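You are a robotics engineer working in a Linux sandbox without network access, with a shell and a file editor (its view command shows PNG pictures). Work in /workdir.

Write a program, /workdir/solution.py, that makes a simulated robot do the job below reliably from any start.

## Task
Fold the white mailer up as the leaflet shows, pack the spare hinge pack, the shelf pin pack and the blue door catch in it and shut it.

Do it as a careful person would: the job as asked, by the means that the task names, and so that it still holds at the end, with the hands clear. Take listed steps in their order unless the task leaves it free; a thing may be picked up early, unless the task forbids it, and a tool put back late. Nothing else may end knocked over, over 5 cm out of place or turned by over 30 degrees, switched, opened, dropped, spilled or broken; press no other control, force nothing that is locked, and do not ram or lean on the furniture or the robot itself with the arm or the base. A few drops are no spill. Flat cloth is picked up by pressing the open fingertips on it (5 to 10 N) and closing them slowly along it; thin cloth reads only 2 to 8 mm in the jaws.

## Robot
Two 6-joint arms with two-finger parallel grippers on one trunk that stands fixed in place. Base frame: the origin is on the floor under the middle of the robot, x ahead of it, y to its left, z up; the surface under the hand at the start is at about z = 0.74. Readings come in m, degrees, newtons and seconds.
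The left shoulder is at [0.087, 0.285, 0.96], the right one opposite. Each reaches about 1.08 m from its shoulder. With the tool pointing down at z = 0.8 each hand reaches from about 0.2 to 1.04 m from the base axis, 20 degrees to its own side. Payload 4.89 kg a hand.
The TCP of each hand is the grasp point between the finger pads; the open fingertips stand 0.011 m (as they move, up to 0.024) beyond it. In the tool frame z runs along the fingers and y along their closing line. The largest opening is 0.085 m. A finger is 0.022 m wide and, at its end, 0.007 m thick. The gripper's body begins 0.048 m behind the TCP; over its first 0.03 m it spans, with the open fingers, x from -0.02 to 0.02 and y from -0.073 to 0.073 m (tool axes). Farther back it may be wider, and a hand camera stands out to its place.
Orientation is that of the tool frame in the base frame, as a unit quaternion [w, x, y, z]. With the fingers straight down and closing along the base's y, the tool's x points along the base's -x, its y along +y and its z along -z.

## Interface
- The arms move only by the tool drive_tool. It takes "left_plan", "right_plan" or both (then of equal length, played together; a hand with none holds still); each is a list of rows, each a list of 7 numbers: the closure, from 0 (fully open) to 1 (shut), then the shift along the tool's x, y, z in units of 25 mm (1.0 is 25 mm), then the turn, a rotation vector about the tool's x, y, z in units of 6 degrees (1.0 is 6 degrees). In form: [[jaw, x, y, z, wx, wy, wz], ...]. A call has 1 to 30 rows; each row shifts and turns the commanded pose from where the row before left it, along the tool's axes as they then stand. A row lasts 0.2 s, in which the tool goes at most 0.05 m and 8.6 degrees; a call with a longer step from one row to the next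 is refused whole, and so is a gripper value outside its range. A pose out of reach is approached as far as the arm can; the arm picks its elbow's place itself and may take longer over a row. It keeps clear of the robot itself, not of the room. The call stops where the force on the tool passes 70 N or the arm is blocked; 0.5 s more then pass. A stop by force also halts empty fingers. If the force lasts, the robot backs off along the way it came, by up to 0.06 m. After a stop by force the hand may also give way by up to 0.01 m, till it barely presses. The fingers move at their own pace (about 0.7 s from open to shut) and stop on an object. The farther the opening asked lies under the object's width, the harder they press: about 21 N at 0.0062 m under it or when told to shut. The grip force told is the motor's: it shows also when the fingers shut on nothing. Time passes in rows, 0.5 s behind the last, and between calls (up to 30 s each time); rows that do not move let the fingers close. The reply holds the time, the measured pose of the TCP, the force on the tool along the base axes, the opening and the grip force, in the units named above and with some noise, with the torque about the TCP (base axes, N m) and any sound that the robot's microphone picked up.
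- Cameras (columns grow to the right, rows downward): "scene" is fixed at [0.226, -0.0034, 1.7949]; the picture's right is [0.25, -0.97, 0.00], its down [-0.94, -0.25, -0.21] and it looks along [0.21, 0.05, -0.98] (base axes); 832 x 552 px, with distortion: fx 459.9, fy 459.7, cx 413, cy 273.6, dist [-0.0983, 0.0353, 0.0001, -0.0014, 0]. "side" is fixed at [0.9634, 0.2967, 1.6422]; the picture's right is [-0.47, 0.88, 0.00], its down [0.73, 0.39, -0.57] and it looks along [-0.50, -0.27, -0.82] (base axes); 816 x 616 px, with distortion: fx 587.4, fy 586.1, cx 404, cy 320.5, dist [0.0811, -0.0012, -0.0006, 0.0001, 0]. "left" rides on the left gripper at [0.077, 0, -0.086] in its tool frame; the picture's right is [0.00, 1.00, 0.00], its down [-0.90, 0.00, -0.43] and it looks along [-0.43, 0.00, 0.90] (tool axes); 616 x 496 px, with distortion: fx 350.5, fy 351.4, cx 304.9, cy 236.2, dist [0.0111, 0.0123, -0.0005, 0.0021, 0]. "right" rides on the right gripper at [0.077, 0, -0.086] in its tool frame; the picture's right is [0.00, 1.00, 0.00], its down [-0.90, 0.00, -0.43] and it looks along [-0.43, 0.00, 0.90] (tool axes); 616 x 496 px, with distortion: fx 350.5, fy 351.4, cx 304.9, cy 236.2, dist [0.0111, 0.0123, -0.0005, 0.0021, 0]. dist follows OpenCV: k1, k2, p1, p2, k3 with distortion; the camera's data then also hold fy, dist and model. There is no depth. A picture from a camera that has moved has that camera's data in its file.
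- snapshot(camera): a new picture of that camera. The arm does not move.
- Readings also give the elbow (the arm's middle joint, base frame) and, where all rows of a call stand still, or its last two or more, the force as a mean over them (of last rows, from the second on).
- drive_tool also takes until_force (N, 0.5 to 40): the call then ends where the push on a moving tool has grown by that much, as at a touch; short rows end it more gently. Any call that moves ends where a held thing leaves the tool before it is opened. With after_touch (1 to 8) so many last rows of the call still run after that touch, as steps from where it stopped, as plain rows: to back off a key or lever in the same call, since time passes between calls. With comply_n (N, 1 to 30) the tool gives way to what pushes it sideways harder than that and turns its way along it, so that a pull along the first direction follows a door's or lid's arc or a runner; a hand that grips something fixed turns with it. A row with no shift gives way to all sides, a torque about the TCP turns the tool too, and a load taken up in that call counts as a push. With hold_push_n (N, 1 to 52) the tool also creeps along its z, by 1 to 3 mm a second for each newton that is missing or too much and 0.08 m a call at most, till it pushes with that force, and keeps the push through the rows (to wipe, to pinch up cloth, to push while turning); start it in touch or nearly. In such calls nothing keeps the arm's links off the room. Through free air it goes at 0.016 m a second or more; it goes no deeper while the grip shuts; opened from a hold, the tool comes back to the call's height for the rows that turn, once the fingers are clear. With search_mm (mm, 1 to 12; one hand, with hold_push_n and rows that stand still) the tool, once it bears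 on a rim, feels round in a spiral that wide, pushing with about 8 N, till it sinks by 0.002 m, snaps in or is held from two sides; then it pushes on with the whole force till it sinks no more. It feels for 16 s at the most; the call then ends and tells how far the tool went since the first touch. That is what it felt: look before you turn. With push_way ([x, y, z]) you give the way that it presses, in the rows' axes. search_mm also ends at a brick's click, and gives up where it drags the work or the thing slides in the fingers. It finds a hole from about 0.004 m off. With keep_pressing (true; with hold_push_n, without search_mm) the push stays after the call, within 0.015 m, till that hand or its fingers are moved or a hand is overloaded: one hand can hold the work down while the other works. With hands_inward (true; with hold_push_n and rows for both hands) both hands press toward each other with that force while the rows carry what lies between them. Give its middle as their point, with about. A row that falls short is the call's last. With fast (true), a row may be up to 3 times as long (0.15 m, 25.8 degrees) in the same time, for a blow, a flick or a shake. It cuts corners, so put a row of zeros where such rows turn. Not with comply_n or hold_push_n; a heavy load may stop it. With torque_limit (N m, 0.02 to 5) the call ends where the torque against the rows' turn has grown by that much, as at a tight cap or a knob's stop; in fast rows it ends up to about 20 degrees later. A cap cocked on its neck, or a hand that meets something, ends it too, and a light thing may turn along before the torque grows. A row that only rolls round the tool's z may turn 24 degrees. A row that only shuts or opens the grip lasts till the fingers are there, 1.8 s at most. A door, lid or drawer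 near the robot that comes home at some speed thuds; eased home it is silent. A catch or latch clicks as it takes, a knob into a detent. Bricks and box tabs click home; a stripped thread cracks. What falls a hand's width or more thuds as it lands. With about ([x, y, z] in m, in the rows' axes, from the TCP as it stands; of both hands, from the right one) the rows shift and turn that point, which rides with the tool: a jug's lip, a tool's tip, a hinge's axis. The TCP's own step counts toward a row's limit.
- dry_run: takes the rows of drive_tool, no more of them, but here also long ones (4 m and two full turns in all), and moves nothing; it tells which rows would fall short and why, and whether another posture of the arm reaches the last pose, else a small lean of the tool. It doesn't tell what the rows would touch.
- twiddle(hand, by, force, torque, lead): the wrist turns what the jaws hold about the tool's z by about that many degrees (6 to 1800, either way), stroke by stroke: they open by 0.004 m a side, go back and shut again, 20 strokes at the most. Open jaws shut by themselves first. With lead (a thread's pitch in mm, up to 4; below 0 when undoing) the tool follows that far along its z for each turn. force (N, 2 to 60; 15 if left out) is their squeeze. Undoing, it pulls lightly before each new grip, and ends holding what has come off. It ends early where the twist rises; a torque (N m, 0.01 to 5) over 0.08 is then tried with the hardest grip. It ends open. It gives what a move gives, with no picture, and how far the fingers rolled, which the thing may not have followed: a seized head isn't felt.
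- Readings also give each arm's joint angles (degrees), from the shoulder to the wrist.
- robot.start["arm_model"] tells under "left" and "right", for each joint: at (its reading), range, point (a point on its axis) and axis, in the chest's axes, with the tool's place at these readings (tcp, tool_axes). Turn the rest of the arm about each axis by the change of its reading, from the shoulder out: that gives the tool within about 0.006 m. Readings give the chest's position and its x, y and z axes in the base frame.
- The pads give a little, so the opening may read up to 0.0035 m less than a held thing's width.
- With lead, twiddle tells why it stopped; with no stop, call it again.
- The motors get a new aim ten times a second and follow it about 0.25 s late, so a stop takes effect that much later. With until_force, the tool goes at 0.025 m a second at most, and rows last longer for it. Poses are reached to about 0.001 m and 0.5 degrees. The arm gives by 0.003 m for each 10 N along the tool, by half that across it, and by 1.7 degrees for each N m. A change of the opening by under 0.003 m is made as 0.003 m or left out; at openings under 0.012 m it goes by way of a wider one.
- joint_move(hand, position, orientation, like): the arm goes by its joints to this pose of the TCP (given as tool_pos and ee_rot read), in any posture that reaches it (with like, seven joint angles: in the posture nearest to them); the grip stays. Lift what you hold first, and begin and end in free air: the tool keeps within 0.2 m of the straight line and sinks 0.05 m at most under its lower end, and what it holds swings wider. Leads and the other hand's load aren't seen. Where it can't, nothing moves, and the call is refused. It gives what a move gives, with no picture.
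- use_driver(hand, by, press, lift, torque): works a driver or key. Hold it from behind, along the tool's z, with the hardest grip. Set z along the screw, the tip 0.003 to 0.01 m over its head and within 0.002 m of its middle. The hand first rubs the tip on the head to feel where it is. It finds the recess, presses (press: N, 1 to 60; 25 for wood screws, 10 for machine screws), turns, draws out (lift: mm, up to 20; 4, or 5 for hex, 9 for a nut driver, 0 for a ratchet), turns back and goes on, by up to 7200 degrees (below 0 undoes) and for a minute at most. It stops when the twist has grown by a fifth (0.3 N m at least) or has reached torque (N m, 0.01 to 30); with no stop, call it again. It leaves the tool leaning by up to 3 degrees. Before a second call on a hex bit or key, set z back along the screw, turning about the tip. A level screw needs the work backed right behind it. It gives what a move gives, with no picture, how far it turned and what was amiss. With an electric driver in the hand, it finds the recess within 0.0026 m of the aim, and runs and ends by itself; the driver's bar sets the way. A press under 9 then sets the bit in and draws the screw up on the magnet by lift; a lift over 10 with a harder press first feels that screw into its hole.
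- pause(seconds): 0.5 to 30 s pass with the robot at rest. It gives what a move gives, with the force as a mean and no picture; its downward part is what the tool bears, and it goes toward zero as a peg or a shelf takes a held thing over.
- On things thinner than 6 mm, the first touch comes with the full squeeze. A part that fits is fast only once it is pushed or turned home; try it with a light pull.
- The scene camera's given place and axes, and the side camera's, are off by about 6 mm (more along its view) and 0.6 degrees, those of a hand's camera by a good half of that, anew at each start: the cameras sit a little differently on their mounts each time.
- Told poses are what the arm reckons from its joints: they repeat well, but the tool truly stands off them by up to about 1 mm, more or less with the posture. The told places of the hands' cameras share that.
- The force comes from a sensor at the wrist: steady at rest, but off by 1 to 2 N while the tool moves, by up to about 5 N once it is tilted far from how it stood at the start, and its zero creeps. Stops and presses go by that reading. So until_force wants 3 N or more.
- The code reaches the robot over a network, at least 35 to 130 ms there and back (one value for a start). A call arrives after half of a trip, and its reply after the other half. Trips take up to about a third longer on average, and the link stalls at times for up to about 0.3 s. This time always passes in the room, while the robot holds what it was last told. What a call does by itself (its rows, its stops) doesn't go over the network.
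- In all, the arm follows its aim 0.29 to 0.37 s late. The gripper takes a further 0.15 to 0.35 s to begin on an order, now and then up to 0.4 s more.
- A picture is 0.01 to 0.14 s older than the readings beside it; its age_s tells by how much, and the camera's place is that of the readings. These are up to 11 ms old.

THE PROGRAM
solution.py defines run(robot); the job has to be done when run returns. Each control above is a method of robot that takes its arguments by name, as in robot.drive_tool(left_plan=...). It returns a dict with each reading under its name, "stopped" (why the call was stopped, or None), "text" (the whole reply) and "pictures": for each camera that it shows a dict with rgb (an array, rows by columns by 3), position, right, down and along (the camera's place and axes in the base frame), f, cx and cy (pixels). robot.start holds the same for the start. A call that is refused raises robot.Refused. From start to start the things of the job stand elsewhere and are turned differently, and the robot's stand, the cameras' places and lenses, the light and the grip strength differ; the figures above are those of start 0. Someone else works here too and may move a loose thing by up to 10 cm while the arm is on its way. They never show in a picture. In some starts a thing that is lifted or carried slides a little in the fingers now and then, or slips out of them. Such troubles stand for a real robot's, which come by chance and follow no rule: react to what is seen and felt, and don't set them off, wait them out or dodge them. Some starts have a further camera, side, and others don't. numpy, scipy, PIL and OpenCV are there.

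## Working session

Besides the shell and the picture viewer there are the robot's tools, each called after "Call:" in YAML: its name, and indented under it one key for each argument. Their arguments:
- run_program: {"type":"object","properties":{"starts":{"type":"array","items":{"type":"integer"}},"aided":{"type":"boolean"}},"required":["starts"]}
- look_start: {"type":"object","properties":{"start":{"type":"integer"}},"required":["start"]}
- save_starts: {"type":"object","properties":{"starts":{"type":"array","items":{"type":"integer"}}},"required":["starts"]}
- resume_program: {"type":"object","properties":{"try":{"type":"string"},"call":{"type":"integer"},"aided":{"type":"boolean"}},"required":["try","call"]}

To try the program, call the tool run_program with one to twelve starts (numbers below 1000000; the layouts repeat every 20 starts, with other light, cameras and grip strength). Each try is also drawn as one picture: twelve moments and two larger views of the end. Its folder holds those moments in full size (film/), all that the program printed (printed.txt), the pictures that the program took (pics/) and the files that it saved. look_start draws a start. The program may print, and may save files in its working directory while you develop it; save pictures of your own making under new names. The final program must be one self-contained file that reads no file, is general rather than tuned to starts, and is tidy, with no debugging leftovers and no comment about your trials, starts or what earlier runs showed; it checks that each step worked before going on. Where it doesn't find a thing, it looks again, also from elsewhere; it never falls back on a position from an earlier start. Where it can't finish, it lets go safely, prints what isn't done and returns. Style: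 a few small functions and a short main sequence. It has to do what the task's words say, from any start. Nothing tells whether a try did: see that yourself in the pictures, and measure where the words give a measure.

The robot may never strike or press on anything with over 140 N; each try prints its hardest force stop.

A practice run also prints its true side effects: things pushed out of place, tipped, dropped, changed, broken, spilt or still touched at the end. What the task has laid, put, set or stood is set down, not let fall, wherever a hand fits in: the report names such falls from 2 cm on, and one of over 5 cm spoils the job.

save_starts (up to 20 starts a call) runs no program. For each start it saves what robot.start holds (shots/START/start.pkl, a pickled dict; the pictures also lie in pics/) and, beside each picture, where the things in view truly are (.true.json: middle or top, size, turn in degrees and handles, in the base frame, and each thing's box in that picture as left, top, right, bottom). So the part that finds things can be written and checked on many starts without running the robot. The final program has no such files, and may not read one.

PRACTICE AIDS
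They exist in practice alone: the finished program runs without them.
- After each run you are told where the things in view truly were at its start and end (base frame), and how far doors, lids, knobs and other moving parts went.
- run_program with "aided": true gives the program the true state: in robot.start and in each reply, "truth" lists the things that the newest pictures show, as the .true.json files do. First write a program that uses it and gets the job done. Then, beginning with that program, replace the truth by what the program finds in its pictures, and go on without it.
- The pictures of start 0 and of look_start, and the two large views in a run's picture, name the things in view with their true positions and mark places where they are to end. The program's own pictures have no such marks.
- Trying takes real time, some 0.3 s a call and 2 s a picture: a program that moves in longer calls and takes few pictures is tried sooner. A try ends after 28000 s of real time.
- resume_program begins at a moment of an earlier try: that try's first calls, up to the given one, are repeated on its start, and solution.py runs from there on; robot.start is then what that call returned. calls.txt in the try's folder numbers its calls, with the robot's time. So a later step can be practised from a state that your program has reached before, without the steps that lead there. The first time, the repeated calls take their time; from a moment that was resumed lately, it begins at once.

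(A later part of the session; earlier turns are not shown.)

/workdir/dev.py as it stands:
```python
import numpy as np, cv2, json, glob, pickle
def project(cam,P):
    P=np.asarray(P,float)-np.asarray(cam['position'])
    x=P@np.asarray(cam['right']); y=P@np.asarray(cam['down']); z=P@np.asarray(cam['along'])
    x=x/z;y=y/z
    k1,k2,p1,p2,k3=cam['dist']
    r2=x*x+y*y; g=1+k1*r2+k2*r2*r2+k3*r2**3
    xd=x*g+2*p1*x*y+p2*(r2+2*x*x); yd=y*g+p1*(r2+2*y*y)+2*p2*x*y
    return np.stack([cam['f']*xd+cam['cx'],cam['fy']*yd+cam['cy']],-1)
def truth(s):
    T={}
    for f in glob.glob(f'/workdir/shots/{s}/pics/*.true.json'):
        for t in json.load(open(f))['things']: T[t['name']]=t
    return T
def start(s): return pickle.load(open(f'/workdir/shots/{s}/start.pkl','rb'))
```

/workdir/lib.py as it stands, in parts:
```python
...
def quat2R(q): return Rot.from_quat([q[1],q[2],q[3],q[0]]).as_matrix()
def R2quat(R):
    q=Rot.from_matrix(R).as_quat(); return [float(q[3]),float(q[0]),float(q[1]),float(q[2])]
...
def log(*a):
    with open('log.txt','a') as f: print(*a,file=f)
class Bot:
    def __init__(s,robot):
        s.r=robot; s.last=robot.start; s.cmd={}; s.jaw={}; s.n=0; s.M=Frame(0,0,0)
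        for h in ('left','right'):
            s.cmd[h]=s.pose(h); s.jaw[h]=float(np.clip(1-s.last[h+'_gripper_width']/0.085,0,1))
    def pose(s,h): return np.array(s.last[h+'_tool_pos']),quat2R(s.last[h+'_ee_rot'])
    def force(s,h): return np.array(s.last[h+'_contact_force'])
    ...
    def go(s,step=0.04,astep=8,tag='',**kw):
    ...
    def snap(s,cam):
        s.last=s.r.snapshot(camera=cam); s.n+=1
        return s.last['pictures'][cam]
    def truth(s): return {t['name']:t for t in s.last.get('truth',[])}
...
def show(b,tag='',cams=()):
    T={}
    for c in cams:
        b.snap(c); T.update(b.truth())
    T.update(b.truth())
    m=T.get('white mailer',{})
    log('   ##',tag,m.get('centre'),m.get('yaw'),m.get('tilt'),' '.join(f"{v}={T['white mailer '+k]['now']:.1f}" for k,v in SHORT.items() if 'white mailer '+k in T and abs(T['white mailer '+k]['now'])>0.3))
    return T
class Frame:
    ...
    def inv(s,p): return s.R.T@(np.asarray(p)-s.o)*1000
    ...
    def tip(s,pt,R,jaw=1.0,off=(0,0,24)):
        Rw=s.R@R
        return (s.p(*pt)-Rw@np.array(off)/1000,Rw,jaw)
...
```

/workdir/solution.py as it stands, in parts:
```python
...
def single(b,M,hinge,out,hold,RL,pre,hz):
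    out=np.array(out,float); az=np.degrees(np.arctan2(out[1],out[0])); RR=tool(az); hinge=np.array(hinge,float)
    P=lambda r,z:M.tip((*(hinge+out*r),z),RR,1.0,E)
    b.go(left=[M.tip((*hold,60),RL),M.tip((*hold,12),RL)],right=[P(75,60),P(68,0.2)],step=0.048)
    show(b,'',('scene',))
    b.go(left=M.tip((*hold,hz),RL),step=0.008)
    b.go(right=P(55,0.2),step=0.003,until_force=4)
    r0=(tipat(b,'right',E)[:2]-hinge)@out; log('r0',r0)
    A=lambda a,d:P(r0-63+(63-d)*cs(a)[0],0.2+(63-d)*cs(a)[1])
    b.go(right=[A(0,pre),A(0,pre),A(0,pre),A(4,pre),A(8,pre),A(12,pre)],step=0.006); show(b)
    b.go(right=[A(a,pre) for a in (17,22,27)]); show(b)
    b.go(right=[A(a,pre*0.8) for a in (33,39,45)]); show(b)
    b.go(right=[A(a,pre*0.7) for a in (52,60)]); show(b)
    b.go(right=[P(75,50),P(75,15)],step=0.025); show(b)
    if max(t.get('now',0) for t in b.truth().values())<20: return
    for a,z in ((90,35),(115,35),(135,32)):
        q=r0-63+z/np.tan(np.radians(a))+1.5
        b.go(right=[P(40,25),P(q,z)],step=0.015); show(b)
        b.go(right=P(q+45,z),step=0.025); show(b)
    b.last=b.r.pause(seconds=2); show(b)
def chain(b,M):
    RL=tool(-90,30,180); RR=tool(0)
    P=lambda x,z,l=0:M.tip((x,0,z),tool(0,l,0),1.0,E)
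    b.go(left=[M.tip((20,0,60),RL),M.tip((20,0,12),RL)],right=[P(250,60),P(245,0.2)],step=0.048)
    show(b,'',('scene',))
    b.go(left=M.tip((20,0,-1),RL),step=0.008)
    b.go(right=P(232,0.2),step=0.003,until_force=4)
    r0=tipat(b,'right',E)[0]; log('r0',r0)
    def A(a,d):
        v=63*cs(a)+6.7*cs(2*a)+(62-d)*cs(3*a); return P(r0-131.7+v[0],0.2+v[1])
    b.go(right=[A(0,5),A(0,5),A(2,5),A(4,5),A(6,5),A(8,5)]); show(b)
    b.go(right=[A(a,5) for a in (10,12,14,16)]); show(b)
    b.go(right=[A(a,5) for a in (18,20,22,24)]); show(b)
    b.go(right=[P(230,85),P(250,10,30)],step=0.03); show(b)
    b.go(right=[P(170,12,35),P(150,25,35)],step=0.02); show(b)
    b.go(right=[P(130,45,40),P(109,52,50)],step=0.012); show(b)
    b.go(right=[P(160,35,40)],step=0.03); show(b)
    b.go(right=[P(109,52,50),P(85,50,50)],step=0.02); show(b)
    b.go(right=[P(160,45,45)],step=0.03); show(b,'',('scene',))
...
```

Call:
run_program:
  starts: [0,13,19]
  aided: true

```text
start 0: the program ran to its end; ended at 14 s after 9 calls; force stops 0; side effects: spares box is still touched; picture: runs/013_start0/film.png
truly, at the start (base frame, m): white mailer middle [0.435, 0.068, 0.741], turned -96.0 degrees; spare hinge pack middle [0.367, 0.415, 0.75], turned -146.0 degrees; white mailer inside top [0.439, 0.068, 0.743], turned -96.0 degrees; shelf pin pack middle [0.624, -0.235, 0.749], turned 66.0 degrees; blue door catch middle [0.368, -0.217, 0.748], turned 28.0 degrees; white mailer right lid wing middle [0.619, -0.071, 0.741], turned to 0.0 degrees (shut 90.0, open 0.0); white mailer right back ear middle [0.519, -0.075, 0.741], turned to 0.0 degrees (shut 90.0, open 0.0); white mailer left lid wing middle [0.642, 0.169, 0.741], turned to 0.0 degrees (shut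 90.0, open 0.0); white mailer left back ear middle [0.545, 0.193, 0.741], turned to 0.0 degrees (shut 90.0, open 0.0); white mailer left inner wall middle [0.456, 0.276, 0.741], turned to 0.0 degrees (shut 90.0, open 0.0); top tray middle [0.55, 0.64, 0.755], turned -90.0 degrees; white mailer right inner wall middle [0.415, -0.14, 0.741], turned to 0.0 degrees (shut 90.0, open 0.0); white mailer right wall top middle [0.418, -0.106, 0.741], turned to 0.0 degrees (shut 90.0, open 0.0); white mailer left wall top middle [0.452, 0.242, 0.741], turned to 0.0 degrees (shut 90.0, open 0.0); mailer leaflet middle [0.88, 0.112, 0.873], turned -89.0 degrees; white mailer right outer wall middle [0.422, -0.071, 0.741], turned to 0.0 degrees (shut 90.0, open 0.0)
truly, at the end (base frame, m): white mailer middle [0.448, 0.067, 0.741], turned -95.0 degrees; spare hinge pack middle [0.367, 0.415, 0.75], turned -146.0 degrees; white mailer inside top [0.452, 0.066, 0.743], turned -95.0 degrees; shelf pin pack middle [0.624, -0.235, 0.749], turned 66.0 degrees; blue door catch middle [0.368, -0.217, 0.748], turned 28.0 degrees; white mailer front wall middle [0.35, 0.076, 0.742], turned to 0.9 degrees (shut 90.0, open 0.0); white mailer back wall middle [0.546, 0.058, 0.741], turned to -0.0 degrees (shut 90.0, open 0.0); white mailer right outer wall middle [0.435, -0.073, 0.742], turned to 0.0 degrees (shut 90.0, open 0.0); white mailer right front ear middle [0.339, -0.059, 0.742], turned to 0.0 degrees (shut 90.0, open 0.0); white mailer right back ear middle [0.532, -0.076, 0.742], turned to 0.0 degrees (shut 90.0, open 0.0); white mailer right wall top middle [0.432, -0.107, 0.742], turned to 0.0 degrees (shut 90.0, open 0.0); white mailer left outer wall middle [0.46, 0.206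, 0.742], turned to 0.0 degrees (shut 90.0, open 0.0); white mailer left front ear middle [0.364, 0.21, 0.742], turned to 0.0 degrees (shut 90.0, open 0.0); white mailer left back ear middle [0.556, 0.192, 0.742], turned to 0.0 degrees (shut 90.0, open 0.0); white mailer right inner wall middle [0.429, -0.142, 0.742], turned to 0.0 degrees (shut 90.0, open 0.0); white mailer left wall top middle [0.464, 0.241, 0.742], turned to 0.0 degrees (shut 90.0, open 0.0)
truly, parts that move: white mailer right lid wing turns from 90 (shut) to 0 (open) degrees: 0 at the start, 0 to 0 on the way, 0 at the end; white mailer right back ear turns from 90 (shut) to 0 (open) degrees: 0 at the start, 0 to 0 on the way, 0 at the end; white mailer left lid wing turns from 90 (shut) to 0 (open) degrees: 0 at the start, 0 to 0 on the way, 0 at the end; white mailer left back ear turns from 90 (shut) to 0 (open) degrees: 0 at the start, 0 to 0 on the way, 0 at the end; white mailer left inner wall turns from 90 (shut) to 0 (open) degrees: 0 at the start, 0 to 0 on the way, 0 at the end; white mailer right inner wall turns from 90 (shut) to 0 (open) degrees: 0 at the start, 0 to 0 on the way, 0 at the end; white mailer right wall top turns from 90 (shut) to 0 (open) degrees: 0 at the start, 0 to 0 on the way, 0 at the end; white mailer left wall top turns from 90 (shut) to 0 (open) degrees: 0 at the start, 0 to 0 on the way, 0 at the end

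start 13: the program ran to its end; ended at 13 s after 9 calls; force stops 0; side effects: spares box front is still touched; picture: runs/013_start13/film.png
truly, at the start (base frame, m): white mailer middle [0.463, -0.03, 0.741], turned -77.0 degrees; spare hinge pack middle [0.442, 0.337, 0.75], turned 79.0 degrees; white mailer inside top [0.467, -0.029, 0.743], turned -77.0 degrees; shelf pin pack middle [0.493, -0.359, 0.749], turned -178.0 degrees; blue door catch middle [0.691, -0.301, 0.748], turned 123.0 degrees; white mailer right inner wall middle [0.509, -0.234, 0.741], turned to 0.0 degrees (shut 90.0, open 0.0); white mailer left back ear middle [0.527, 0.123, 0.741], turned to 0.0 degrees (shut 90.0, open 0.0); white mailer right wall top middle [0.501, -0.2, 0.741], turned to 0.0 degrees (shut 90.0, open 0.0); white mailer left lid wing middle [0.627, 0.131, 0.741], turned to 0.0 degrees (shut 90.0, open 0.0); white mailer left inner wall middle [0.417, 0.174, 0.741], turned to 0.0 degrees (shut 90.0, open 0.0); white mailer left wall top middle [0.424, 0.141, 0.741], turned to 0.0 degrees (shut 90.0, open 0.0); white mailer left outer wall middle [0.432, 0.107, 0.741], turned to 0.0 degrees (shut 90.0, open 0.0); white mailer right back ear middle [0.587, -0.14, 0.741], turned to 0.0 degrees (shut 90.0, open 0.0); white mailer right outer wall middle [0.493, -0.166, 0.741], turned to 0.0 degrees (shut 90.0, open 0.0); white mailer right lid wing middle [0.68, -0.104, 0.741], turned to 0.0 degrees (shut 90.0, open 0.0); white mailer back wall middle [0.558, -0.008, 0.741], turned to -0.0 degrees (shut 90.0, open 0.0)
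truly, at the end (base frame, m): white mailer middle [0.462, -0.025, 0.742], turned -78.0 degrees; spare hinge pack middle [0.442, 0.337, 0.75], turned 79.0 degrees; white mailer inside top [0.466, -0.024, 0.743], turned -78.0 degrees; shelf pin pack middle [0.493, -0.359, 0.749], turned -178.0 degrees; blue door catch middle [0.691, -0.301, 0.748], turned 123.0 degrees; white mailer front wall middle [0.367, -0.046, 0.741], turned to 0.0 degrees (shut 90.0, open 0.0); white mailer right front ear middle [0.397, -0.178, 0.742], turned to 0.0 degrees (shut 90.0, open 0.0); white mailer right inner wall middle [0.507, -0.229, 0.742], turned to -0.0 degrees (shut 90.0, open 0.0); white mailer right wall top middle [0.5, -0.196, 0.742], turned to 0.0 degrees (shut 90.0, open 0.0); white mailer right outer wall middle [0.492, -0.162, 0.742], turned to 0.0 degrees (shut 90.0, open 0.0); white mailer left front ear middle [0.338, 0.086, 0.742], turned to 0.0 degrees (shut 90.0, open 0.0); white mailer back wall middle [0.558, -0.004, 0.742], turned to -0.0 degrees (shut 90.0, open 0.0); white mailer right back ear middle [0.586, -0.136, 0.742], turned to 0.0 degrees (shut 90.0, open 0.0); white mailer left outer wall middle [0.432, 0.112, 0.742], turned to 0.0 degrees (shut 90.0, open 0.0); white mailer left wall top middle [0.424, 0.146, 0.742], turned to 0.0 degrees (shut 90.0, open 0.0); white mailer left back ear middle [0.527, 0.128, 0.742], turned to 0.0 degrees (shut 90.0, open 0.0)
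truly, parts that move: white mailer right inner wall turns from 90 (shut) to 0 (open) degrees: 0 at the start, 0 to 0 on the way, -0 at the end; white mailer left back ear turns from 90 (shut) to 0 (open) degrees: 0 at the start, 0 to 0 on the way, 0 at the end; white mailer right wall top turns from 90 (shut) to 0 (open) degrees: 0 at the start, 0 to 0 on the way, 0 at the end; white mailer left lid wing turns from 90 (shut) to 0 (open) degrees: 0 at the start, 0 to 0 on the way, 0 at the end; white mailer left inner wall turns from 90 (shut) to 0 (open) degrees: 0 at the start, 0 to 0 on the way, 0 at the end; white mailer left wall top turns from 90 (shut) to 0 (open) degrees: 0 at the start, 0 to 0 on the way, 0 at the end; white mailer left outer wall turns from 90 (shut) to 0 (open) degrees: 0 at the start, 0 to 0 on the way, 0 at the end; white mailer right back ear turns from 90 (shut) to 0 (open) degrees: 0 at the start, 0 to 0 on the way, 0 at the end

start 19: the program ran to its end; ended at 20 s after 14 calls; force stops 0; side effects: spares box is still touched; picture: runs/013_start19/film.png
truly, at the start (base frame, m): white mailer middle [0.555, 0.095, 0.741], turned -106.0 degrees; spare hinge pack middle [0.737, 0.363, 0.75], turned -36.0 degrees; white mailer inside top [0.559, 0.094, 0.743], turned -106.0 degrees; shelf pin pack middle [0.774, -0.231, 0.749], turned -20.0 degrees; blue door catch middle [0.435, -0.214, 0.748], turned -51.0 degrees; white mailer left front ear middle [0.5, 0.251, 0.741], turned to -0.0 degrees (shut 90.0, open 0.0); white mailer left outer wall middle [0.594, 0.229, 0.741], turned to 0.0 degrees (shut 90.0, open 0.0); white mailer left wall top middle [0.604, 0.263, 0.741], turned to 0.0 degrees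 (shut 90.0, open 0.0); white mailer left inner wall middle [0.614, 0.295, 0.741], turned to 0.0 degrees (shut 90.0, open 0.0); white mailer left back ear middle [0.686, 0.197, 0.741], turned to 0.0 degrees (shut 90.0, open 0.0); white mailer front wall middle [0.461, 0.122, 0.741], turned to 0.0 degrees (shut 90.0, open 0.0); white mailer right lid wing middle [0.709, -0.076, 0.741], turned to 0.0 degrees (shut 90.0, open 0.0); white mailer right back ear middle [0.61, -0.062, 0.741], turned to 0.0 degrees (shut 90.0, open 0.0); white mailer back wall middle [0.649, 0.067, 0.741], turned to -0.0 degrees (shut 90.0, open 0.0); white mailer right inner wall middle [0.496, -0.106, 0.741], turned to 0.0 degrees (shut 90.0, open 0.0); white mailer right wall top middle [0.506, -0.073, 0.741], turned to 0.0 degrees (shut 90.0, open 0.0)
truly, at the end (base frame, m): white mailer middle [0.563, 0.114, 0.741], turned -106.0 degrees; spare hinge pack middle [0.737, 0.363, 0.75], turned -36.0 degrees; white mailer inside top [0.567, 0.113, 0.743], turned -106.0 degrees; shelf pin pack middle [0.774, -0.231, 0.749], turned -20.0 degrees; blue door catch middle [0.435, -0.214, 0.748], turned -51.0 degrees; white mailer right inner wall middle [0.503, -0.086, 0.742], turned to 0.1 degrees (shut 90.0, open 0.0); white mailer right wall top middle [0.513, -0.053, 0.742], turned to -0.1 degrees (shut 90.0, open 0.0); white mailer right outer wall middle [0.523, -0.02, 0.742], turned to 0.0 degrees (shut 90.0, open 0.0); white mailer front wall middle [0.469, 0.142, 0.742], turned to 0.1 degrees (shut 90.0, open 0.0); white mailer back wall middle [0.657, 0.086, 0.742], turned to 0.0 degrees (shut 90.0, open 0.0); white mailer right front ear middle [0.432, 0.012, 0.742], turned to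 0.0 degrees (shut 90.0, open 0.0); white mailer right back ear middle [0.617, -0.042, 0.742], turned to 0.1 degrees (shut 90.0, open 0.0); white mailer left outer wall middle [0.603, 0.249, 0.742], turned to 0.0 degrees (shut 90.0, open 0.0); white mailer left front ear middle [0.508, 0.271, 0.742], turned to 0.0 degrees (shut 90.0, open 0.0); white mailer left back ear middle [0.694, 0.216, 0.742], turned to 0.0 degrees (shut 90.0, open 0.0); white mailer lid middle [0.749, 0.059, 0.742], turned to -0.0 degrees (shut 90.0, open 0.0)
truly, parts that move: white mailer left front ear turns from 90 (shut) to 0 (open) degrees: -0 at the start, -0 to -0 on the way, 0 at the end; white mailer left outer wall turns from 90 (shut) to 0 (open) degrees: 0 at the start, 0 to 0 on the way, 0 at the end; white mailer left wall top turns from 90 (shut) to 0 (open) degrees: 0 at the start, 0 to 0 on the way, 0 at the end; white mailer left inner wall turns from 90 (shut) to 0 (open) degrees: 0 at the start, 0 to 0 on the way, 0 at the end; white mailer left back ear turns from 90 (shut) to 0 (open) degrees: 0 at the start, 0 to 0 on the way, 0 at the end; white mailer front wall turns from 90 (shut) to 0 (open) degrees: 0 at the start, 0 to 0.1 on the way, 0.1 at the end; white mailer right lid wing turns from 90 (shut) to 0 (open) degrees: 0 at the start, 0 to 0 on the way, 0 at the end; white mailer right back ear turns from 90 (shut) to 0 (open) degrees: 0 at the start, 0 to 0.1 on the way, 0.1 at the end
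```

```bash
cd /workdir; ./lg 3; ./lg 2; ./lg 1
```

```text
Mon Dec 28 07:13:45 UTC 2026
/workdir/runs/013_start0
Mon Dec 28 07:11:35 2026
[1]  l t=3.8 e=0.3 a=0.2 F=-0.2 2.2 -1.3 w=0 
[1]  r t=3.8 e=0.3 a=0.3 F=-0.4 0.6 0.1 w=0 
   ##  [0.435, 0.068, 0.741] -96.0 0 
[3]  l t=4.9 e=10.1 a=0.7 F=-0.9 -4.8 30.6 w=0 
[4]  r t=6.4 e=8.0 a=0.3 F=-0.1 -0.8 0.0 w=0 STOP stopped in row 5 (right hand): the force on the tool changed by as muc
r0 63.04770361854685
[5]  r t=8.7 e=0.8 a=0.3 F=-0.3 -0.5 -0.4 w=0 
   ##  [0.448, 0.067, 0.741] -95.0 0 F=0.9
[6]  r t=10.0 e=1.2 a=0.3 F=0.4 -0.3 -0.1 w=0 
   ##  [0.448, 0.067, 0.741] -95.0 0 F=0.9
[7]  r t=11.3 e=1.3 a=0.3 F=0.0 -0.3 0.0 w=0 
   ##  [0.448, 0.067, 0.741] -95.0 0 F=0.9
[8]  r t=12.4 e=0.8 a=0.3 F=0.2 -0.2 -0.1 w=0 
   ##  [0.448, 0.067, 0.741] -95.0 0 F=0.9
[9]  r t=13.9 e=0.7 a=0.2 F=0.0 -0.2 -0.1 w=0 
   ##  [0.448, 0.067, 0.741] -95.0 0 F=0.9
55.64607620239258
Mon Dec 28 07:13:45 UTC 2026
/workdir/runs/013_start13
Mon Dec 28 07:11:39 2026
[1]  l t=3.7 e=0.6 a=0.2 F=-0.5 -0.9 -0.2 w=0 
[1]  r t=3.7 e=0.6 a=0.2 F=-0.2 -0.2 0.3 w=0 
   ##  [0.463, -0.03, 0.741] -77.0 0 
[3]  l t=4.9 e=3.7 a=0.2 F=-1.1 -1.8 7.6 w=0 
[4]  r t=6.3 e=7.3 a=0.2 F=0.0 0.2 0.1 w=0 STOP stopped in row 4 (right hand): the force on the tool changed by as muc
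r0 62.24769892650099
[5]  r t=8.4 e=0.7 a=0.1 F=-0.4 0.1 -0.6 w=0 
   ##  [0.462, -0.025, 0.742] -78.0 0 
[6]  r t=9.6 e=0.5 a=0.2 F=0.1 -0.0 -0.6 w=0 
   ##  [0.462, -0.025, 0.742] -78.0 0 
[7]  r t=10.9 e=1.1 a=0.2 F=0.2 0.1 -0.3 w=0 
   ##  [0.462, -0.025, 0.742] -78.0 0 
[8]  r t=11.9 e=0.4 a=0.2 F=-0.0 0.3 -0.4 w=0 
   ##  [0.462, -0.025, 0.742] -78.0 0 
[9]  r t=13.4 e=0.8 a=0.1 F=-0.2 0.4 0.2 w=0 
   ##  [0.462, -0.025, 0.742] -78.0 0 
54.32465314865112
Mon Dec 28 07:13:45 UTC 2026
/workdir/runs/013_start19
Mon Dec 28 07:11:31 2026
[1]  l t=3.1 e=0.5 a=0.1 F=2.9 1.5 1.6 w=0 
[1]  r t=3.1 e=0.4 a=0.3 F=0.3 -0.4 0.2 w=0 
   ##  [0.555, 0.095, 0.741] -106.0 0 
[3]  l t=4.3 e=5.2 a=0.4 F=3.0 -2.7 16.0 w=0 
[4]  r t=5.8 e=7.1 a=0.3 F=-0.1 -0.1 -0.5 w=0 STOP stopped in row 5 (right hand): the force on the tool changed by as muc
r0 239.0319192662318
[5]  r t=7.7 e=0.8 a=0.4 F=1.0 0.2 -0.6 w=0 
   ##  [0.557, 0.099, 0.741] -107.0 0 Rwt=1.0 Riw=1.1
[6]  r t=9.1 e=0.9 a=0.4 F=0.4 0.5 -0.2 w=0 
   ##  [0.557, 0.099, 0.741] -107.0 0 Rwt=1.0 Riw=1.1
[7]  r t=10.6 e=1.1 a=0.4 F=0.4 -0.7 -0.7 w=0 
   ##  [0.557, 0.099, 0.741] -107.0 0 Rwt=1.0 Riw=1.1
[8]  r t=12.5 e=0.8 a=0.5 F=1.6 -0.6 3.3 w=0 
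   ##  [0.557, 0.099, 0.741] -107.0 0 Rwt=1.0 Riw=1.1
[9]  r t=14.3 e=1.5 a=0.2 F=1.2 0.4 -3.1 w=0 
   ##  [0.563, 0.114, 0.741] -107.0 0 
[10]  r t=16.0 e=0.6 a=0.4 F=1.5 0.3 -3.9 w=0 
   ##  [0.563, 0.114, 0.741] -106.0 0 
[11]  r t=17.3 e=1.1 a=0.3 F=0.6 0.1 -3.8 w=0 
   ##  [0.563, 0.114, 0.741] -106.0 0 
[12]  r t=19.0 e=0.7 a=0.3 F=1.3 0.5 -3.4 w=0 
   ##  [0.563, 0.114, 0.741] -106.0 0 
[13]  r t=20.2 e=1.6 a=0.2 F=1.5 1.1 -3.6 w=0 
   ##  [0.563, 0.114, 0.741] -106.0 0 
81.6109926700592
```

```bash
cd /workdir; cat >> lib.py <<'E'
def press(b,h,n,rows=2):
    return b.go(**{h:[(None,None)]*rows},hold_push_n=n,keep_pressing=True,push_way=list(map(float,b.cmd[h][1].T@[0,0,-1.])))
E
python3 - <<'E'
s=open('lib.py').read()
s=s.replace("log('   ##',tag,m.get('centre')","log('   ##',tag,'hold',(b.M.R.T@b.force(getattr(b,'holder','left'))).round(0),b.M.inv(m['centre']).round(0)[:2] if m else ''")
open('lib.py','w').write(s)
s=open('solution.py').read()
s=s.replace("b.go(left=M.tip((*hold,hz),RL),step=0.008)","b.go(left=M.tip((*hold,6),RL),step=0.008); press(b,'left',hz)")
s=s.replace("b.go(left=M.tip((20,0,-1),RL),step=0.008)","b.go(left=M.tip((20,0,5),RL),step=0.008); press(b,'left',20)")
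s=s.replace("13,-3)","13,30)").replace("6,1)","6,15)")
open('solution.py','w').write(s)
E
```

```text
(no output)
```

Call:
run_program:
  starts: [0,13,19]
  aided: true

```text
start 0: the program crashed; ended at 4 s after 2 calls; force stops 0; side effects: none; picture: runs/014_start0/film.png
truly, at the start (base frame, m): white mailer middle [0.435, 0.068, 0.741], turned -96.0 degrees; spare hinge pack middle [0.367, 0.415, 0.75], turned -146.0 degrees; white mailer inside top [0.439, 0.068, 0.743], turned -96.0 degrees; shelf pin pack middle [0.624, -0.235, 0.749], turned 66.0 degrees; blue door catch middle [0.368, -0.217, 0.748], turned 28.0 degrees; white mailer right lid wing middle [0.619, -0.071, 0.741], turned to 0.0 degrees (shut 90.0, open 0.0); white mailer right back ear middle [0.519, -0.075, 0.741], turned to 0.0 degrees (shut 90.0, open 0.0); white mailer left lid wing middle [0.642, 0.169, 0.741], turned to 0.0 degrees (shut 90.0, open 0.0); white mailer left back ear middle [0.545, 0.193, 0.741], turned to 0.0 degrees (shut 90.0, open 0.0); white mailer left inner wall middle [0.456, 0.276, 0.741], turned to 0.0 degrees (shut 90.0, open 0.0); top tray middle [0.55, 0.64, 0.755], turned -90.0 degrees; white mailer right inner wall middle [0.415, -0.14, 0.741], turned to 0.0 degrees (shut 90.0, open 0.0); white mailer right wall top middle [0.418, -0.106, 0.741], turned to 0.0 degrees (shut 90.0, open 0.0); white mailer left wall top middle [0.452, 0.242, 0.741], turned to 0.0 degrees (shut 90.0, open 0.0); mailer leaflet middle [0.88, 0.112, 0.873], turned -89.0 degrees; white mailer right outer wall middle [0.422, -0.071, 0.741], turned to 0.0 degrees (shut 90.0, open 0.0)
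truly, at the end (base frame, m): white mailer middle [0.435, 0.068, 0.741], turned -96.0 degrees; spare hinge pack middle [0.367, 0.415, 0.75], turned -146.0 degrees; white mailer inside top [0.439, 0.068, 0.743], turned -96.0 degrees; shelf pin pack middle [0.624, -0.235, 0.749], turned 66.0 degrees; blue door catch middle [0.368, -0.217, 0.748], turned 28.0 degrees; white mailer front wall middle [0.338, 0.078, 0.741], turned to 0.0 degrees (shut 90.0, open 0.0); white mailer back wall middle [0.533, 0.059, 0.741], turned to -0.0 degrees (shut 90.0, open 0.0); white mailer right front ear middle [0.326, -0.057, 0.741], turned to -0.0 degrees (shut 90.0, open 0.0); white mailer right outer wall middle [0.422, -0.071, 0.741], turned to 0.0 degrees (shut 90.0, open 0.0); white mailer right back ear middle [0.519, -0.075, 0.741], turned to 0.0 degrees (shut 90.0, open 0.0); white mailer right wall top middle [0.418, -0.106, 0.741], turned to 0.0 degrees (shut 90.0, open 0.0); white mailer left outer wall middle [0.449, 0.207, 0.741], turned to 0.0 degrees (shut 90.0, open 0.0); white mailer left front ear middle [0.352, 0.212, 0.741], turned to -0.0 degrees (shut 90.0, open 0.0); white mailer left back ear middle [0.545, 0.193, 0.741], turned to 0.0 degrees (shut 90.0, open 0.0); white mailer lid middle [0.629, 0.049, 0.741], turned to -0.0 degrees (shut 90.0, open 0.0); white mailer right inner wall middle [0.415, -0.14, 0.741], turned to 0.0 degrees (shut 90.0, open 0.0)
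truly, parts that move: white mailer right lid wing turns from 90 (shut) to 0 (open) degrees: 0 at the start, 0 to 0 on the way, 0 at the end; white mailer right back ear turns from 90 (shut) to 0 (open) degrees: 0 at the start, 0 to 0 on the way, 0 at the end; white mailer left lid wing turns from 90 (shut) to 0 (open) degrees: 0 at the start, 0 to 0 on the way, 0 at the end; white mailer left back ear turns from 90 (shut) to 0 (open) degrees: 0 at the start, 0 to 0 on the way, 0 at the end; white mailer left inner wall turns from 90 (shut) to 0 (open) degrees: 0 at the start, 0 to 0 on the way, 0 at the end; white mailer right inner wall turns from 90 (shut) to 0 (open) degrees: 0 at the start, 0 to 0 on the way, 0 at the end; white mailer right wall top turns from 90 (shut) to 0 (open) degrees: 0 at the start, 0 to 0 on the way, 0 at the end; white mailer left wall top turns from 90 (shut) to 0 (open) degrees: 0 at the start, 0 to 0 on the way, 0 at the end
Traceback (most recent call last):
  File "solution.py", line 47, in run
    if k==-96: single(b,M,(30,-66.4),(0,-1),(30,0),tool(180,35,135),13,30)
               ~~~~~~^^^^^^^^^^^^^^^^^^^^^^^^^^^^^^^^^^^^^^^^^^^^^^^^^^^^^
  File "solution.py", line 9, in single
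    show(b,'',('scene',))
    ~~~~^^^^^^^^^^^^^^^^^
  File "/workdir/lib.py", line 69, in show
    log('   ##',tag,'hold',(b.M.R.T@b.force(getattr(b,'holder','left'))).round(0),b.M.inv(m['centre']).round(0)[:2] if m else '',m.get('yaw'),m.get('tilt'),' '.join(f"{v}={T['white mailer '+k]['now']:.1f}" for k,v in SHORT.items() if 'white mailer '+k in T and abs(T['white mailer '+k]['now'])>0.3))
                                    ~~~~~~~^^^^^^^^^^^^^^^^^^^^^^^^^^^^
  File "/workdir/lib.py", line 20, in force
    def force(s,h): return np.array(s.last[h+'_contact_force'])
                                    ~~~~~~^^^^^^^^^^^^^^^^^^^^
KeyError: 'left_contact_force'

start 13: the program crashed; ended at 4 s after 2 calls; force stops 0; side effects: none; picture: runs/014_start13/film.png
truly, at the start (base frame, m): white mailer middle [0.463, -0.03, 0.741], turned -77.0 degrees; spare hinge pack middle [0.442, 0.337, 0.75], turned 79.0 degrees; white mailer inside top [0.467, -0.029, 0.743], turned -77.0 degrees; shelf pin pack middle [0.493, -0.359, 0.749], turned -178.0 degrees; blue door catch middle [0.691, -0.301, 0.748], turned 123.0 degrees; white mailer right inner wall middle [0.509, -0.234, 0.741], turned to 0.0 degrees (shut 90.0, open 0.0); white mailer left back ear middle [0.527, 0.123, 0.741], turned to 0.0 degrees (shut 90.0, open 0.0); white mailer right wall top middle [0.501, -0.2, 0.741], turned to 0.0 degrees (shut 90.0, open 0.0); white mailer left lid wing middle [0.627, 0.131, 0.741], turned to 0.0 degrees (shut 90.0, open 0.0); white mailer left inner wall middle [0.417, 0.174, 0.741], turned to 0.0 degrees (shut 90.0, open 0.0); white mailer left wall top middle [0.424, 0.141, 0.741], turned to 0.0 degrees (shut 90.0, open 0.0); white mailer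 left outer wall middle [0.432, 0.107, 0.741], turned to 0.0 degrees (shut 90.0, open 0.0); white mailer right back ear middle [0.587, -0.14, 0.741], turned to 0.0 degrees (shut 90.0, open 0.0); white mailer right outer wall middle [0.493, -0.166, 0.741], turned to 0.0 degrees (shut 90.0, open 0.0); white mailer right lid wing middle [0.68, -0.104, 0.741], turned to 0.0 degrees (shut 90.0, open 0.0); white mailer back wall middle [0.558, -0.008, 0.741], turned to -0.0 degrees (shut 90.0, open 0.0)
truly, at the end (base frame, m): white mailer middle [0.463, -0.03, 0.741], turned -77.0 degrees; spare hinge pack middle [0.442, 0.337, 0.75], turned 79.0 degrees; white mailer inside top [0.467, -0.029, 0.743], turned -77.0 degrees; shelf pin pack middle [0.493, -0.359, 0.749], turned -178.0 degrees; blue door catch middle [0.691, -0.301, 0.748], turned 123.0 degrees; white mailer right front ear middle [0.398, -0.183, 0.741], turned to -0.0 degrees (shut 90.0, open 0.0); white mailer front wall middle [0.367, -0.051, 0.741], turned to 0.0 degrees (shut 90.0, open 0.0); white mailer right wall top middle [0.501, -0.2, 0.741], turned to 0.0 degrees (shut 90.0, open 0.0); white mailer right inner wall middle [0.509, -0.234, 0.741], turned to 0.0 degrees (shut 90.0, open 0.0); white mailer right outer wall middle [0.493, -0.166, 0.741], turned to 0.0 degrees (shut 90.0, open 0.0); white mailer left front ear middle [0.339, 0.08, 0.741], turned to -0.0 degrees (shut 90.0, open 0.0); white mailer right back ear middle [0.587, -0.14, 0.741], turned to 0.0 degrees (shut 90.0, open 0.0); white mailer back wall middle [0.558, -0.008, 0.741], turned to -0.0 degrees (shut 90.0, open 0.0); white mailer left outer wall middle [0.432, 0.107, 0.741], turned to 0.0 degrees (shut 90.0, open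 0.0); white mailer left wall top middle [0.424, 0.141, 0.741], turned to 0.0 degrees (shut 90.0, open 0.0); white mailer left back ear middle [0.527, 0.123, 0.741], turned to 0.0 degrees (shut 90.0, open 0.0)
truly, parts that move: white mailer right inner wall turns from 90 (shut) to 0 (open) degrees: 0 at the start, 0 to 0 on the way, 0 at the end; white mailer left back ear turns from 90 (shut) to 0 (open) degrees: 0 at the start, 0 to 0 on the way, 0 at the end; white mailer right wall top turns from 90 (shut) to 0 (open) degrees: 0 at the start, 0 to 0 on the way, 0 at the end; white mailer left lid wing turns from 90 (shut) to 0 (open) degrees: 0 at the start, 0 to 0 on the way, 0 at the end; white mailer left inner wall turns from 90 (shut) to 0 (open) degrees: 0 at the start, 0 to 0 on the way, 0 at the end; white mailer left wall top turns from 90 (shut) to 0 (open) degrees: 0 at the start, 0 to 0 on the way, 0 at the end; white mailer left outer wall turns from 90 (shut) to 0 (open) degrees: 0 at the start, 0 to 0 on the way, 0 at the end; white mailer right back ear turns from 90 (shut) to 0 (open) degrees: 0 at the start, 0 to 0 on the way, 0 at the end
Traceback (most recent call last):
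  File "solution.py", line 48, in run
    elif k==-77: single(b,M,(105,-92),(1,0),(60,-92),tool(-90,35,180),6,15)
                 ~~~~~~^^^^^^^^^^^^^^^^^^^^^^^^^^^^^^^^^^^^^^^^^^^^^^^^^^^^
  File "solution.py", line 9, in single
    show(b,'',('scene',))
    ~~~~^^^^^^^^^^^^^^^^^
  File "/workdir/lib.py", line 69, in show
    log('   ##',tag,'hold',(b.M.R.T@b.force(getattr(b,'holder','left'))).round(0),b.M.inv(m['centre']).round(0)[:2] if m else '',m.get('yaw'),m.get('tilt'),' '.join(f"{v}={T['white mailer '+k]['now']:.1f}" for k,v in SHORT.items() if 'white mailer '+k in T and abs(T['white mailer '+k]['now'])>0.3))
                                    ~~~~~~~^^^^^^^^^^^^^^^^^^^^^^^^^^^^
  File "/workdir/lib.py", line 20, in force
    def force(s,h): return np.array(s.last[h+'_contact_force'])
                                    ~~~~~~^^^^^^^^^^^^^^^^^^^^
KeyError: 'left_contact_force'

start 19: the program crashed; ended at 3 s after 2 calls; force stops 0; side effects: none; picture: runs/014_start19/film.png
truly, at the start (base frame, m): white mailer middle [0.555, 0.095, 0.741], turned -106.0 degrees; spare hinge pack middle [0.737, 0.363, 0.75], turned -36.0 degrees; white mailer inside top [0.559, 0.094, 0.743], turned -106.0 degrees; shelf pin pack middle [0.774, -0.231, 0.749], turned -20.0 degrees; blue door catch middle [0.435, -0.214, 0.748], turned -51.0 degrees; white mailer left front ear middle [0.5, 0.251, 0.741], turned to -0.0 degrees (shut 90.0, open 0.0); white mailer left outer wall middle [0.594, 0.229, 0.741], turned to 0.0 degrees (shut 90.0, open 0.0); white mailer left wall top middle [0.604, 0.263, 0.741], turned to 0.0 degrees (shut 90.0, open 0.0); white mailer left inner wall middle [0.614, 0.295, 0.741], turned to 0.0 degrees (shut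 90.0, open 0.0); white mailer left back ear middle [0.686, 0.197, 0.741], turned to 0.0 degrees (shut 90.0, open 0.0); white mailer front wall middle [0.461, 0.122, 0.741], turned to 0.0 degrees (shut 90.0, open 0.0); white mailer right lid wing middle [0.709, -0.076, 0.741], turned to 0.0 degrees (shut 90.0, open 0.0); white mailer right back ear middle [0.61, -0.062, 0.741], turned to 0.0 degrees (shut 90.0, open 0.0); white mailer back wall middle [0.649, 0.067, 0.741], turned to -0.0 degrees (shut 90.0, open 0.0); white mailer right inner wall middle [0.496, -0.106, 0.741], turned to 0.0 degrees (shut 90.0, open 0.0); white mailer right wall top middle [0.506, -0.073, 0.741], turned to 0.0 degrees (shut 90.0, open 0.0)
truly, at the end (base frame, m): white mailer middle [0.555, 0.095, 0.741], turned -106.0 degrees; spare hinge pack middle [0.737, 0.363, 0.75], turned -36.0 degrees; white mailer inside top [0.559, 0.094, 0.743], turned -106.0 degrees; shelf pin pack middle [0.774, -0.231, 0.749], turned -20.0 degrees; blue door catch middle [0.435, -0.214, 0.748], turned -51.0 degrees; white mailer right inner wall middle [0.496, -0.106, 0.741], turned to 0.0 degrees (shut 90.0, open 0.0); white mailer right wall top middle [0.506, -0.073, 0.741], turned to 0.0 degrees (shut 90.0, open 0.0); white mailer front wall middle [0.461, 0.122, 0.741], turned to 0.0 degrees (shut 90.0, open 0.0); white mailer back wall middle [0.649, 0.067, 0.741], turned to -0.0 degrees (shut 90.0, open 0.0); white mailer right outer wall middle [0.515, -0.04, 0.741], turned to 0.0 degrees (shut 90.0, open 0.0); white mailer left outer wall middle [0.594, 0.229, 0.741], turned to 0.0 degrees (shut 90.0, open 0.0); white mailer right back ear middle [0.61, -0.062, 0.741], turned to 0.0 degrees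 (shut 90.0, open 0.0); white mailer right front ear middle [0.424, -0.007, 0.741], turned to -0.0 degrees (shut 90.0, open 0.0); white mailer left front ear middle [0.5, 0.251, 0.741], turned to -0.0 degrees (shut 90.0, open 0.0); white mailer left back ear middle [0.686, 0.197, 0.741], turned to 0.0 degrees (shut 90.0, open 0.0); white mailer left wall top middle [0.604, 0.263, 0.741], turned to 0.0 degrees (shut 90.0, open 0.0)
truly, parts that move: white mailer left front ear turns from 90 (shut) to 0 (open) degrees: -0 at the start, -0 to -0 on the way, -0 at the end; white mailer left outer wall turns from 90 (shut) to 0 (open) degrees: 0 at the start, 0 to 0 on the way, 0 at the end; white mailer left wall top turns from 90 (shut) to 0 (open) degrees: 0 at the start, 0 to 0 on the way, 0 at the end; white mailer left inner wall turns from 90 (shut) to 0 (open) degrees: 0 at the start, 0 to 0 on the way, 0 at the end; white mailer left back ear turns from 90 (shut) to 0 (open) degrees: 0 at the start, 0 to 0 on the way, 0 at the end; white mailer front wall turns from 90 (shut) to 0 (open) degrees: 0 at the start, 0 to 0 on the way, 0 at the end; white mailer right lid wing turns from 90 (shut) to 0 (open) degrees: 0 at the start, 0 to 0 on the way, 0 at the end; white mailer right back ear turns from 90 (shut) to 0 (open) degrees: 0 at the start, 0 to 0 on the way, 0 at the end
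Traceback (most recent call last):
  File "solution.py", line 49, in run
    else: chain(b,M)
          ~~~~~^^^^^
  File "solution.py", line 29, in chain
    show(b,'',('scene',))
    ~~~~^^^^^^^^^^^^^^^^^
  File "/workdir/lib.py", line 69, in show
    log('   ##',tag,'hold',(b.M.R.T@b.force(getattr(b,'holder','left'))).round(0),b.M.inv(m['centre']).round(0)[:2] if m else '',m.get('yaw'),m.get('tilt'),' '.join(f"{v}={T['white mailer '+k]['now']:.1f}" for k,v in SHORT.items() if 'white mailer '+k in T and abs(T['white mailer '+k]['now'])>0.3))
                                    ~~~~~~~^^^^^^^^^^^^^^^^^^^^^^^^^^^^
  File "/workdir/lib.py", line 20, in force
    def force(s,h): return np.array(s.last[h+'_contact_force'])
                                    ~~~~~~^^^^^^^^^^^^^^^^^^^^
KeyError: 'left_contact_force'
```

```bash
cd /workdir; for i in 3 2 1; do ./lg $i | tail -n +8 | sed 's/ w=0//; s/STOP.*/STOP/'; done
```

```text
(no output)
```

```bash
cd /workdir
python3 - <<'E'
s=open('lib.py').read()
s=s.replace("s.last=s.r.snapshot(camera=cam); s.n+=1","s.last={**s.last,**s.r.snapshot(camera=cam)}; s.n+=1")
open('lib.py','w').write(s)
E
cat > mock.py <<'E'
import sys,os,runpy,copy
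sys.path.insert(0,'/workdir')
import numpy as np
from scipy.spatial.transform import Rotation as Rot
import dev
from lib import quat2R,R2quat
class Kin:
    def __init__(s,m,chest):
        k=[0,1,3,4,5,6]; s.at=np.array(m['at'])[k]; s.rng=np.array(m['range'])[k]; s.pt=np.array(m['point'])[k]+chest; s.ax=np.array(m['axis'])[k]
        s.ax/=np.linalg.norm(s.ax,axis=1)[:,None]; s.tcp=np.array(m['tcp'])+chest; s.R=Rot.from_matrix(np.array(m['tool_axes']).T).as_matrix()
    def fk(s,q):
        R=np.eye(3);t=np.zeros(3);P=[];A=[]
        Rs=Rot.from_rotvec(s.ax*np.radians(q-s.at)[:,None]).as_matrix()
        for i in range(6):
            P.append(R@s.pt[i]+t);A.append(R@s.ax[i]); t=t+R@(s.pt[i]-Rs[i]@s.pt[i]);R=R@Rs[i]
        return R@s.tcp+t,R@s.R,np.array(P),np.array(A)
    def ik(s,p,R,q):
        q=q.copy()
        for it in range(25):
            a,B,P,A=s.fk(q); e=np.r_[p-a,0.3*Rot.from_matrix(R@B.T).as_rotvec()]
            if np.linalg.norm(e)<2e-5: break
            J=np.vstack([np.cross(A,a-P).T,0.3*A.T]); d=np.linalg.solve(J.T@J+1e-6*np.eye(6),J.T@e)
            q+=np.degrees(d*min(1,0.4/np.abs(d).max()))
        return q,np.linalg.norm(e)
class Refused(Exception): pass
class Mock:
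    Refused=Refused
    def __init__(s,n):
        s.start=dev.start(n); s.T=list(dev.truth(n).values()); s.start['truth']=s.T; s.t=0; s.calls=0
        s.kin={h:Kin(s.start['arm_model'][h],np.array(s.start['chest position'])) for h in ('left','right')}
        s.q={h:k.at.copy() for h,k in s.kin.items()}; s.P={h:(np.array(s.start[h+'_tool_pos']),quat2R(s.start[h+'_ee_rot'])) for h in s.kin}; s.w={h:0.085 for h in s.kin}
    def reply(s,**k):
        r={'stopped':None,'text':'','clock':s.t,'truth':s.T,'pictures':{}}
        for h in s.kin:
            r.update({h+'_tool_pos':list(s.P[h][0]),h+'_ee_rot':R2quat(s.P[h][1]),h+'_contact_force':[0,0,0],h+'_moment':[0,0,0],h+'_gripper_width':s.w[h],h+'_grasp_force':0,h+'_joint angles':list(np.insert(s.q[h],2,0))})
        r.update(k); return r
    def drive_tool(s,left_plan=None,right_plan=None,**kw):
        s.calls+=1
        if left_plan and right_plan: assert len(left_plan)==len(right_plan)
        N=len(left_plan or right_plan); assert 1<=N<=30; k=3 if kw.get('fast') else 1; said=set()
        for i in range(N//2+1 if 'until_force' in kw and N>1 else N):
            for h,plan in (('left',left_plan),('right',right_plan)):
                if not plan: continue
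                r=np.array(plan[i]); p,R=s.P[h]
                assert 0<=r[0]<=1 and np.linalg.norm(r[1:4])*0.025<=0.05*k and (np.linalg.norm(r[4:])*6<=8.6*k or (abs(r[4])+abs(r[5])<1e-6 and abs(r[6])*6<=24)),r
                s.P[h]=(p+R@r[1:4]*0.025,R@Rot.from_rotvec(np.radians(r[4:]*6)).as_matrix()); s.w[h]=0.085*(1-r[0])
                q,e=s.kin[h].ik(*s.P[h],s.q[h]); rng=s.kin[h].rng; jump=np.abs(q-s.q[h]).max(); s.q[h]=q
                if (e>1e-3 or (q<rng[:,0]+3).any() or (q>rng[:,1]-3).any() or abs(np.sin(np.radians(q[4])))<0.2 or jump>35) and h not in said: said.add(h); print('MOCK call',s.calls,'row',i,h,'q',q.round(0),'err',round(e,4),'jump',round(jump))
        s.t+=0.2*N+0.7
        return s.reply()
    def pause(s,seconds): s.calls+=1; s.t+=seconds; return s.reply()
    def snapshot(s,camera): s.calls+=1; return {'stopped':None,'text':'','truth':s.T,'pictures':{camera:s.start['pictures'][camera]}}
    def dry_run(s,**k): s.calls+=1; return {'text':'every row is in reach'}
if __name__=='__main__':
    os.makedirs('/tmp/mock',exist_ok=True); os.chdir('/tmp/mock')
    for n in map(int,sys.argv[1:]):
        if os.path.exists('log.txt'): os.remove('log.txt')
        m=Mock(n); runpy.run_path('/workdir/solution.py')['run'](m); print('start',n,'ok; calls',m.calls,'time',round(m.t))
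E
python3 mock.py 0 13 19
```

```text
start 0 ok; calls 10 time 15
start 13 ok; calls 10 time 14
start 19 ok; calls 15 time 21
```

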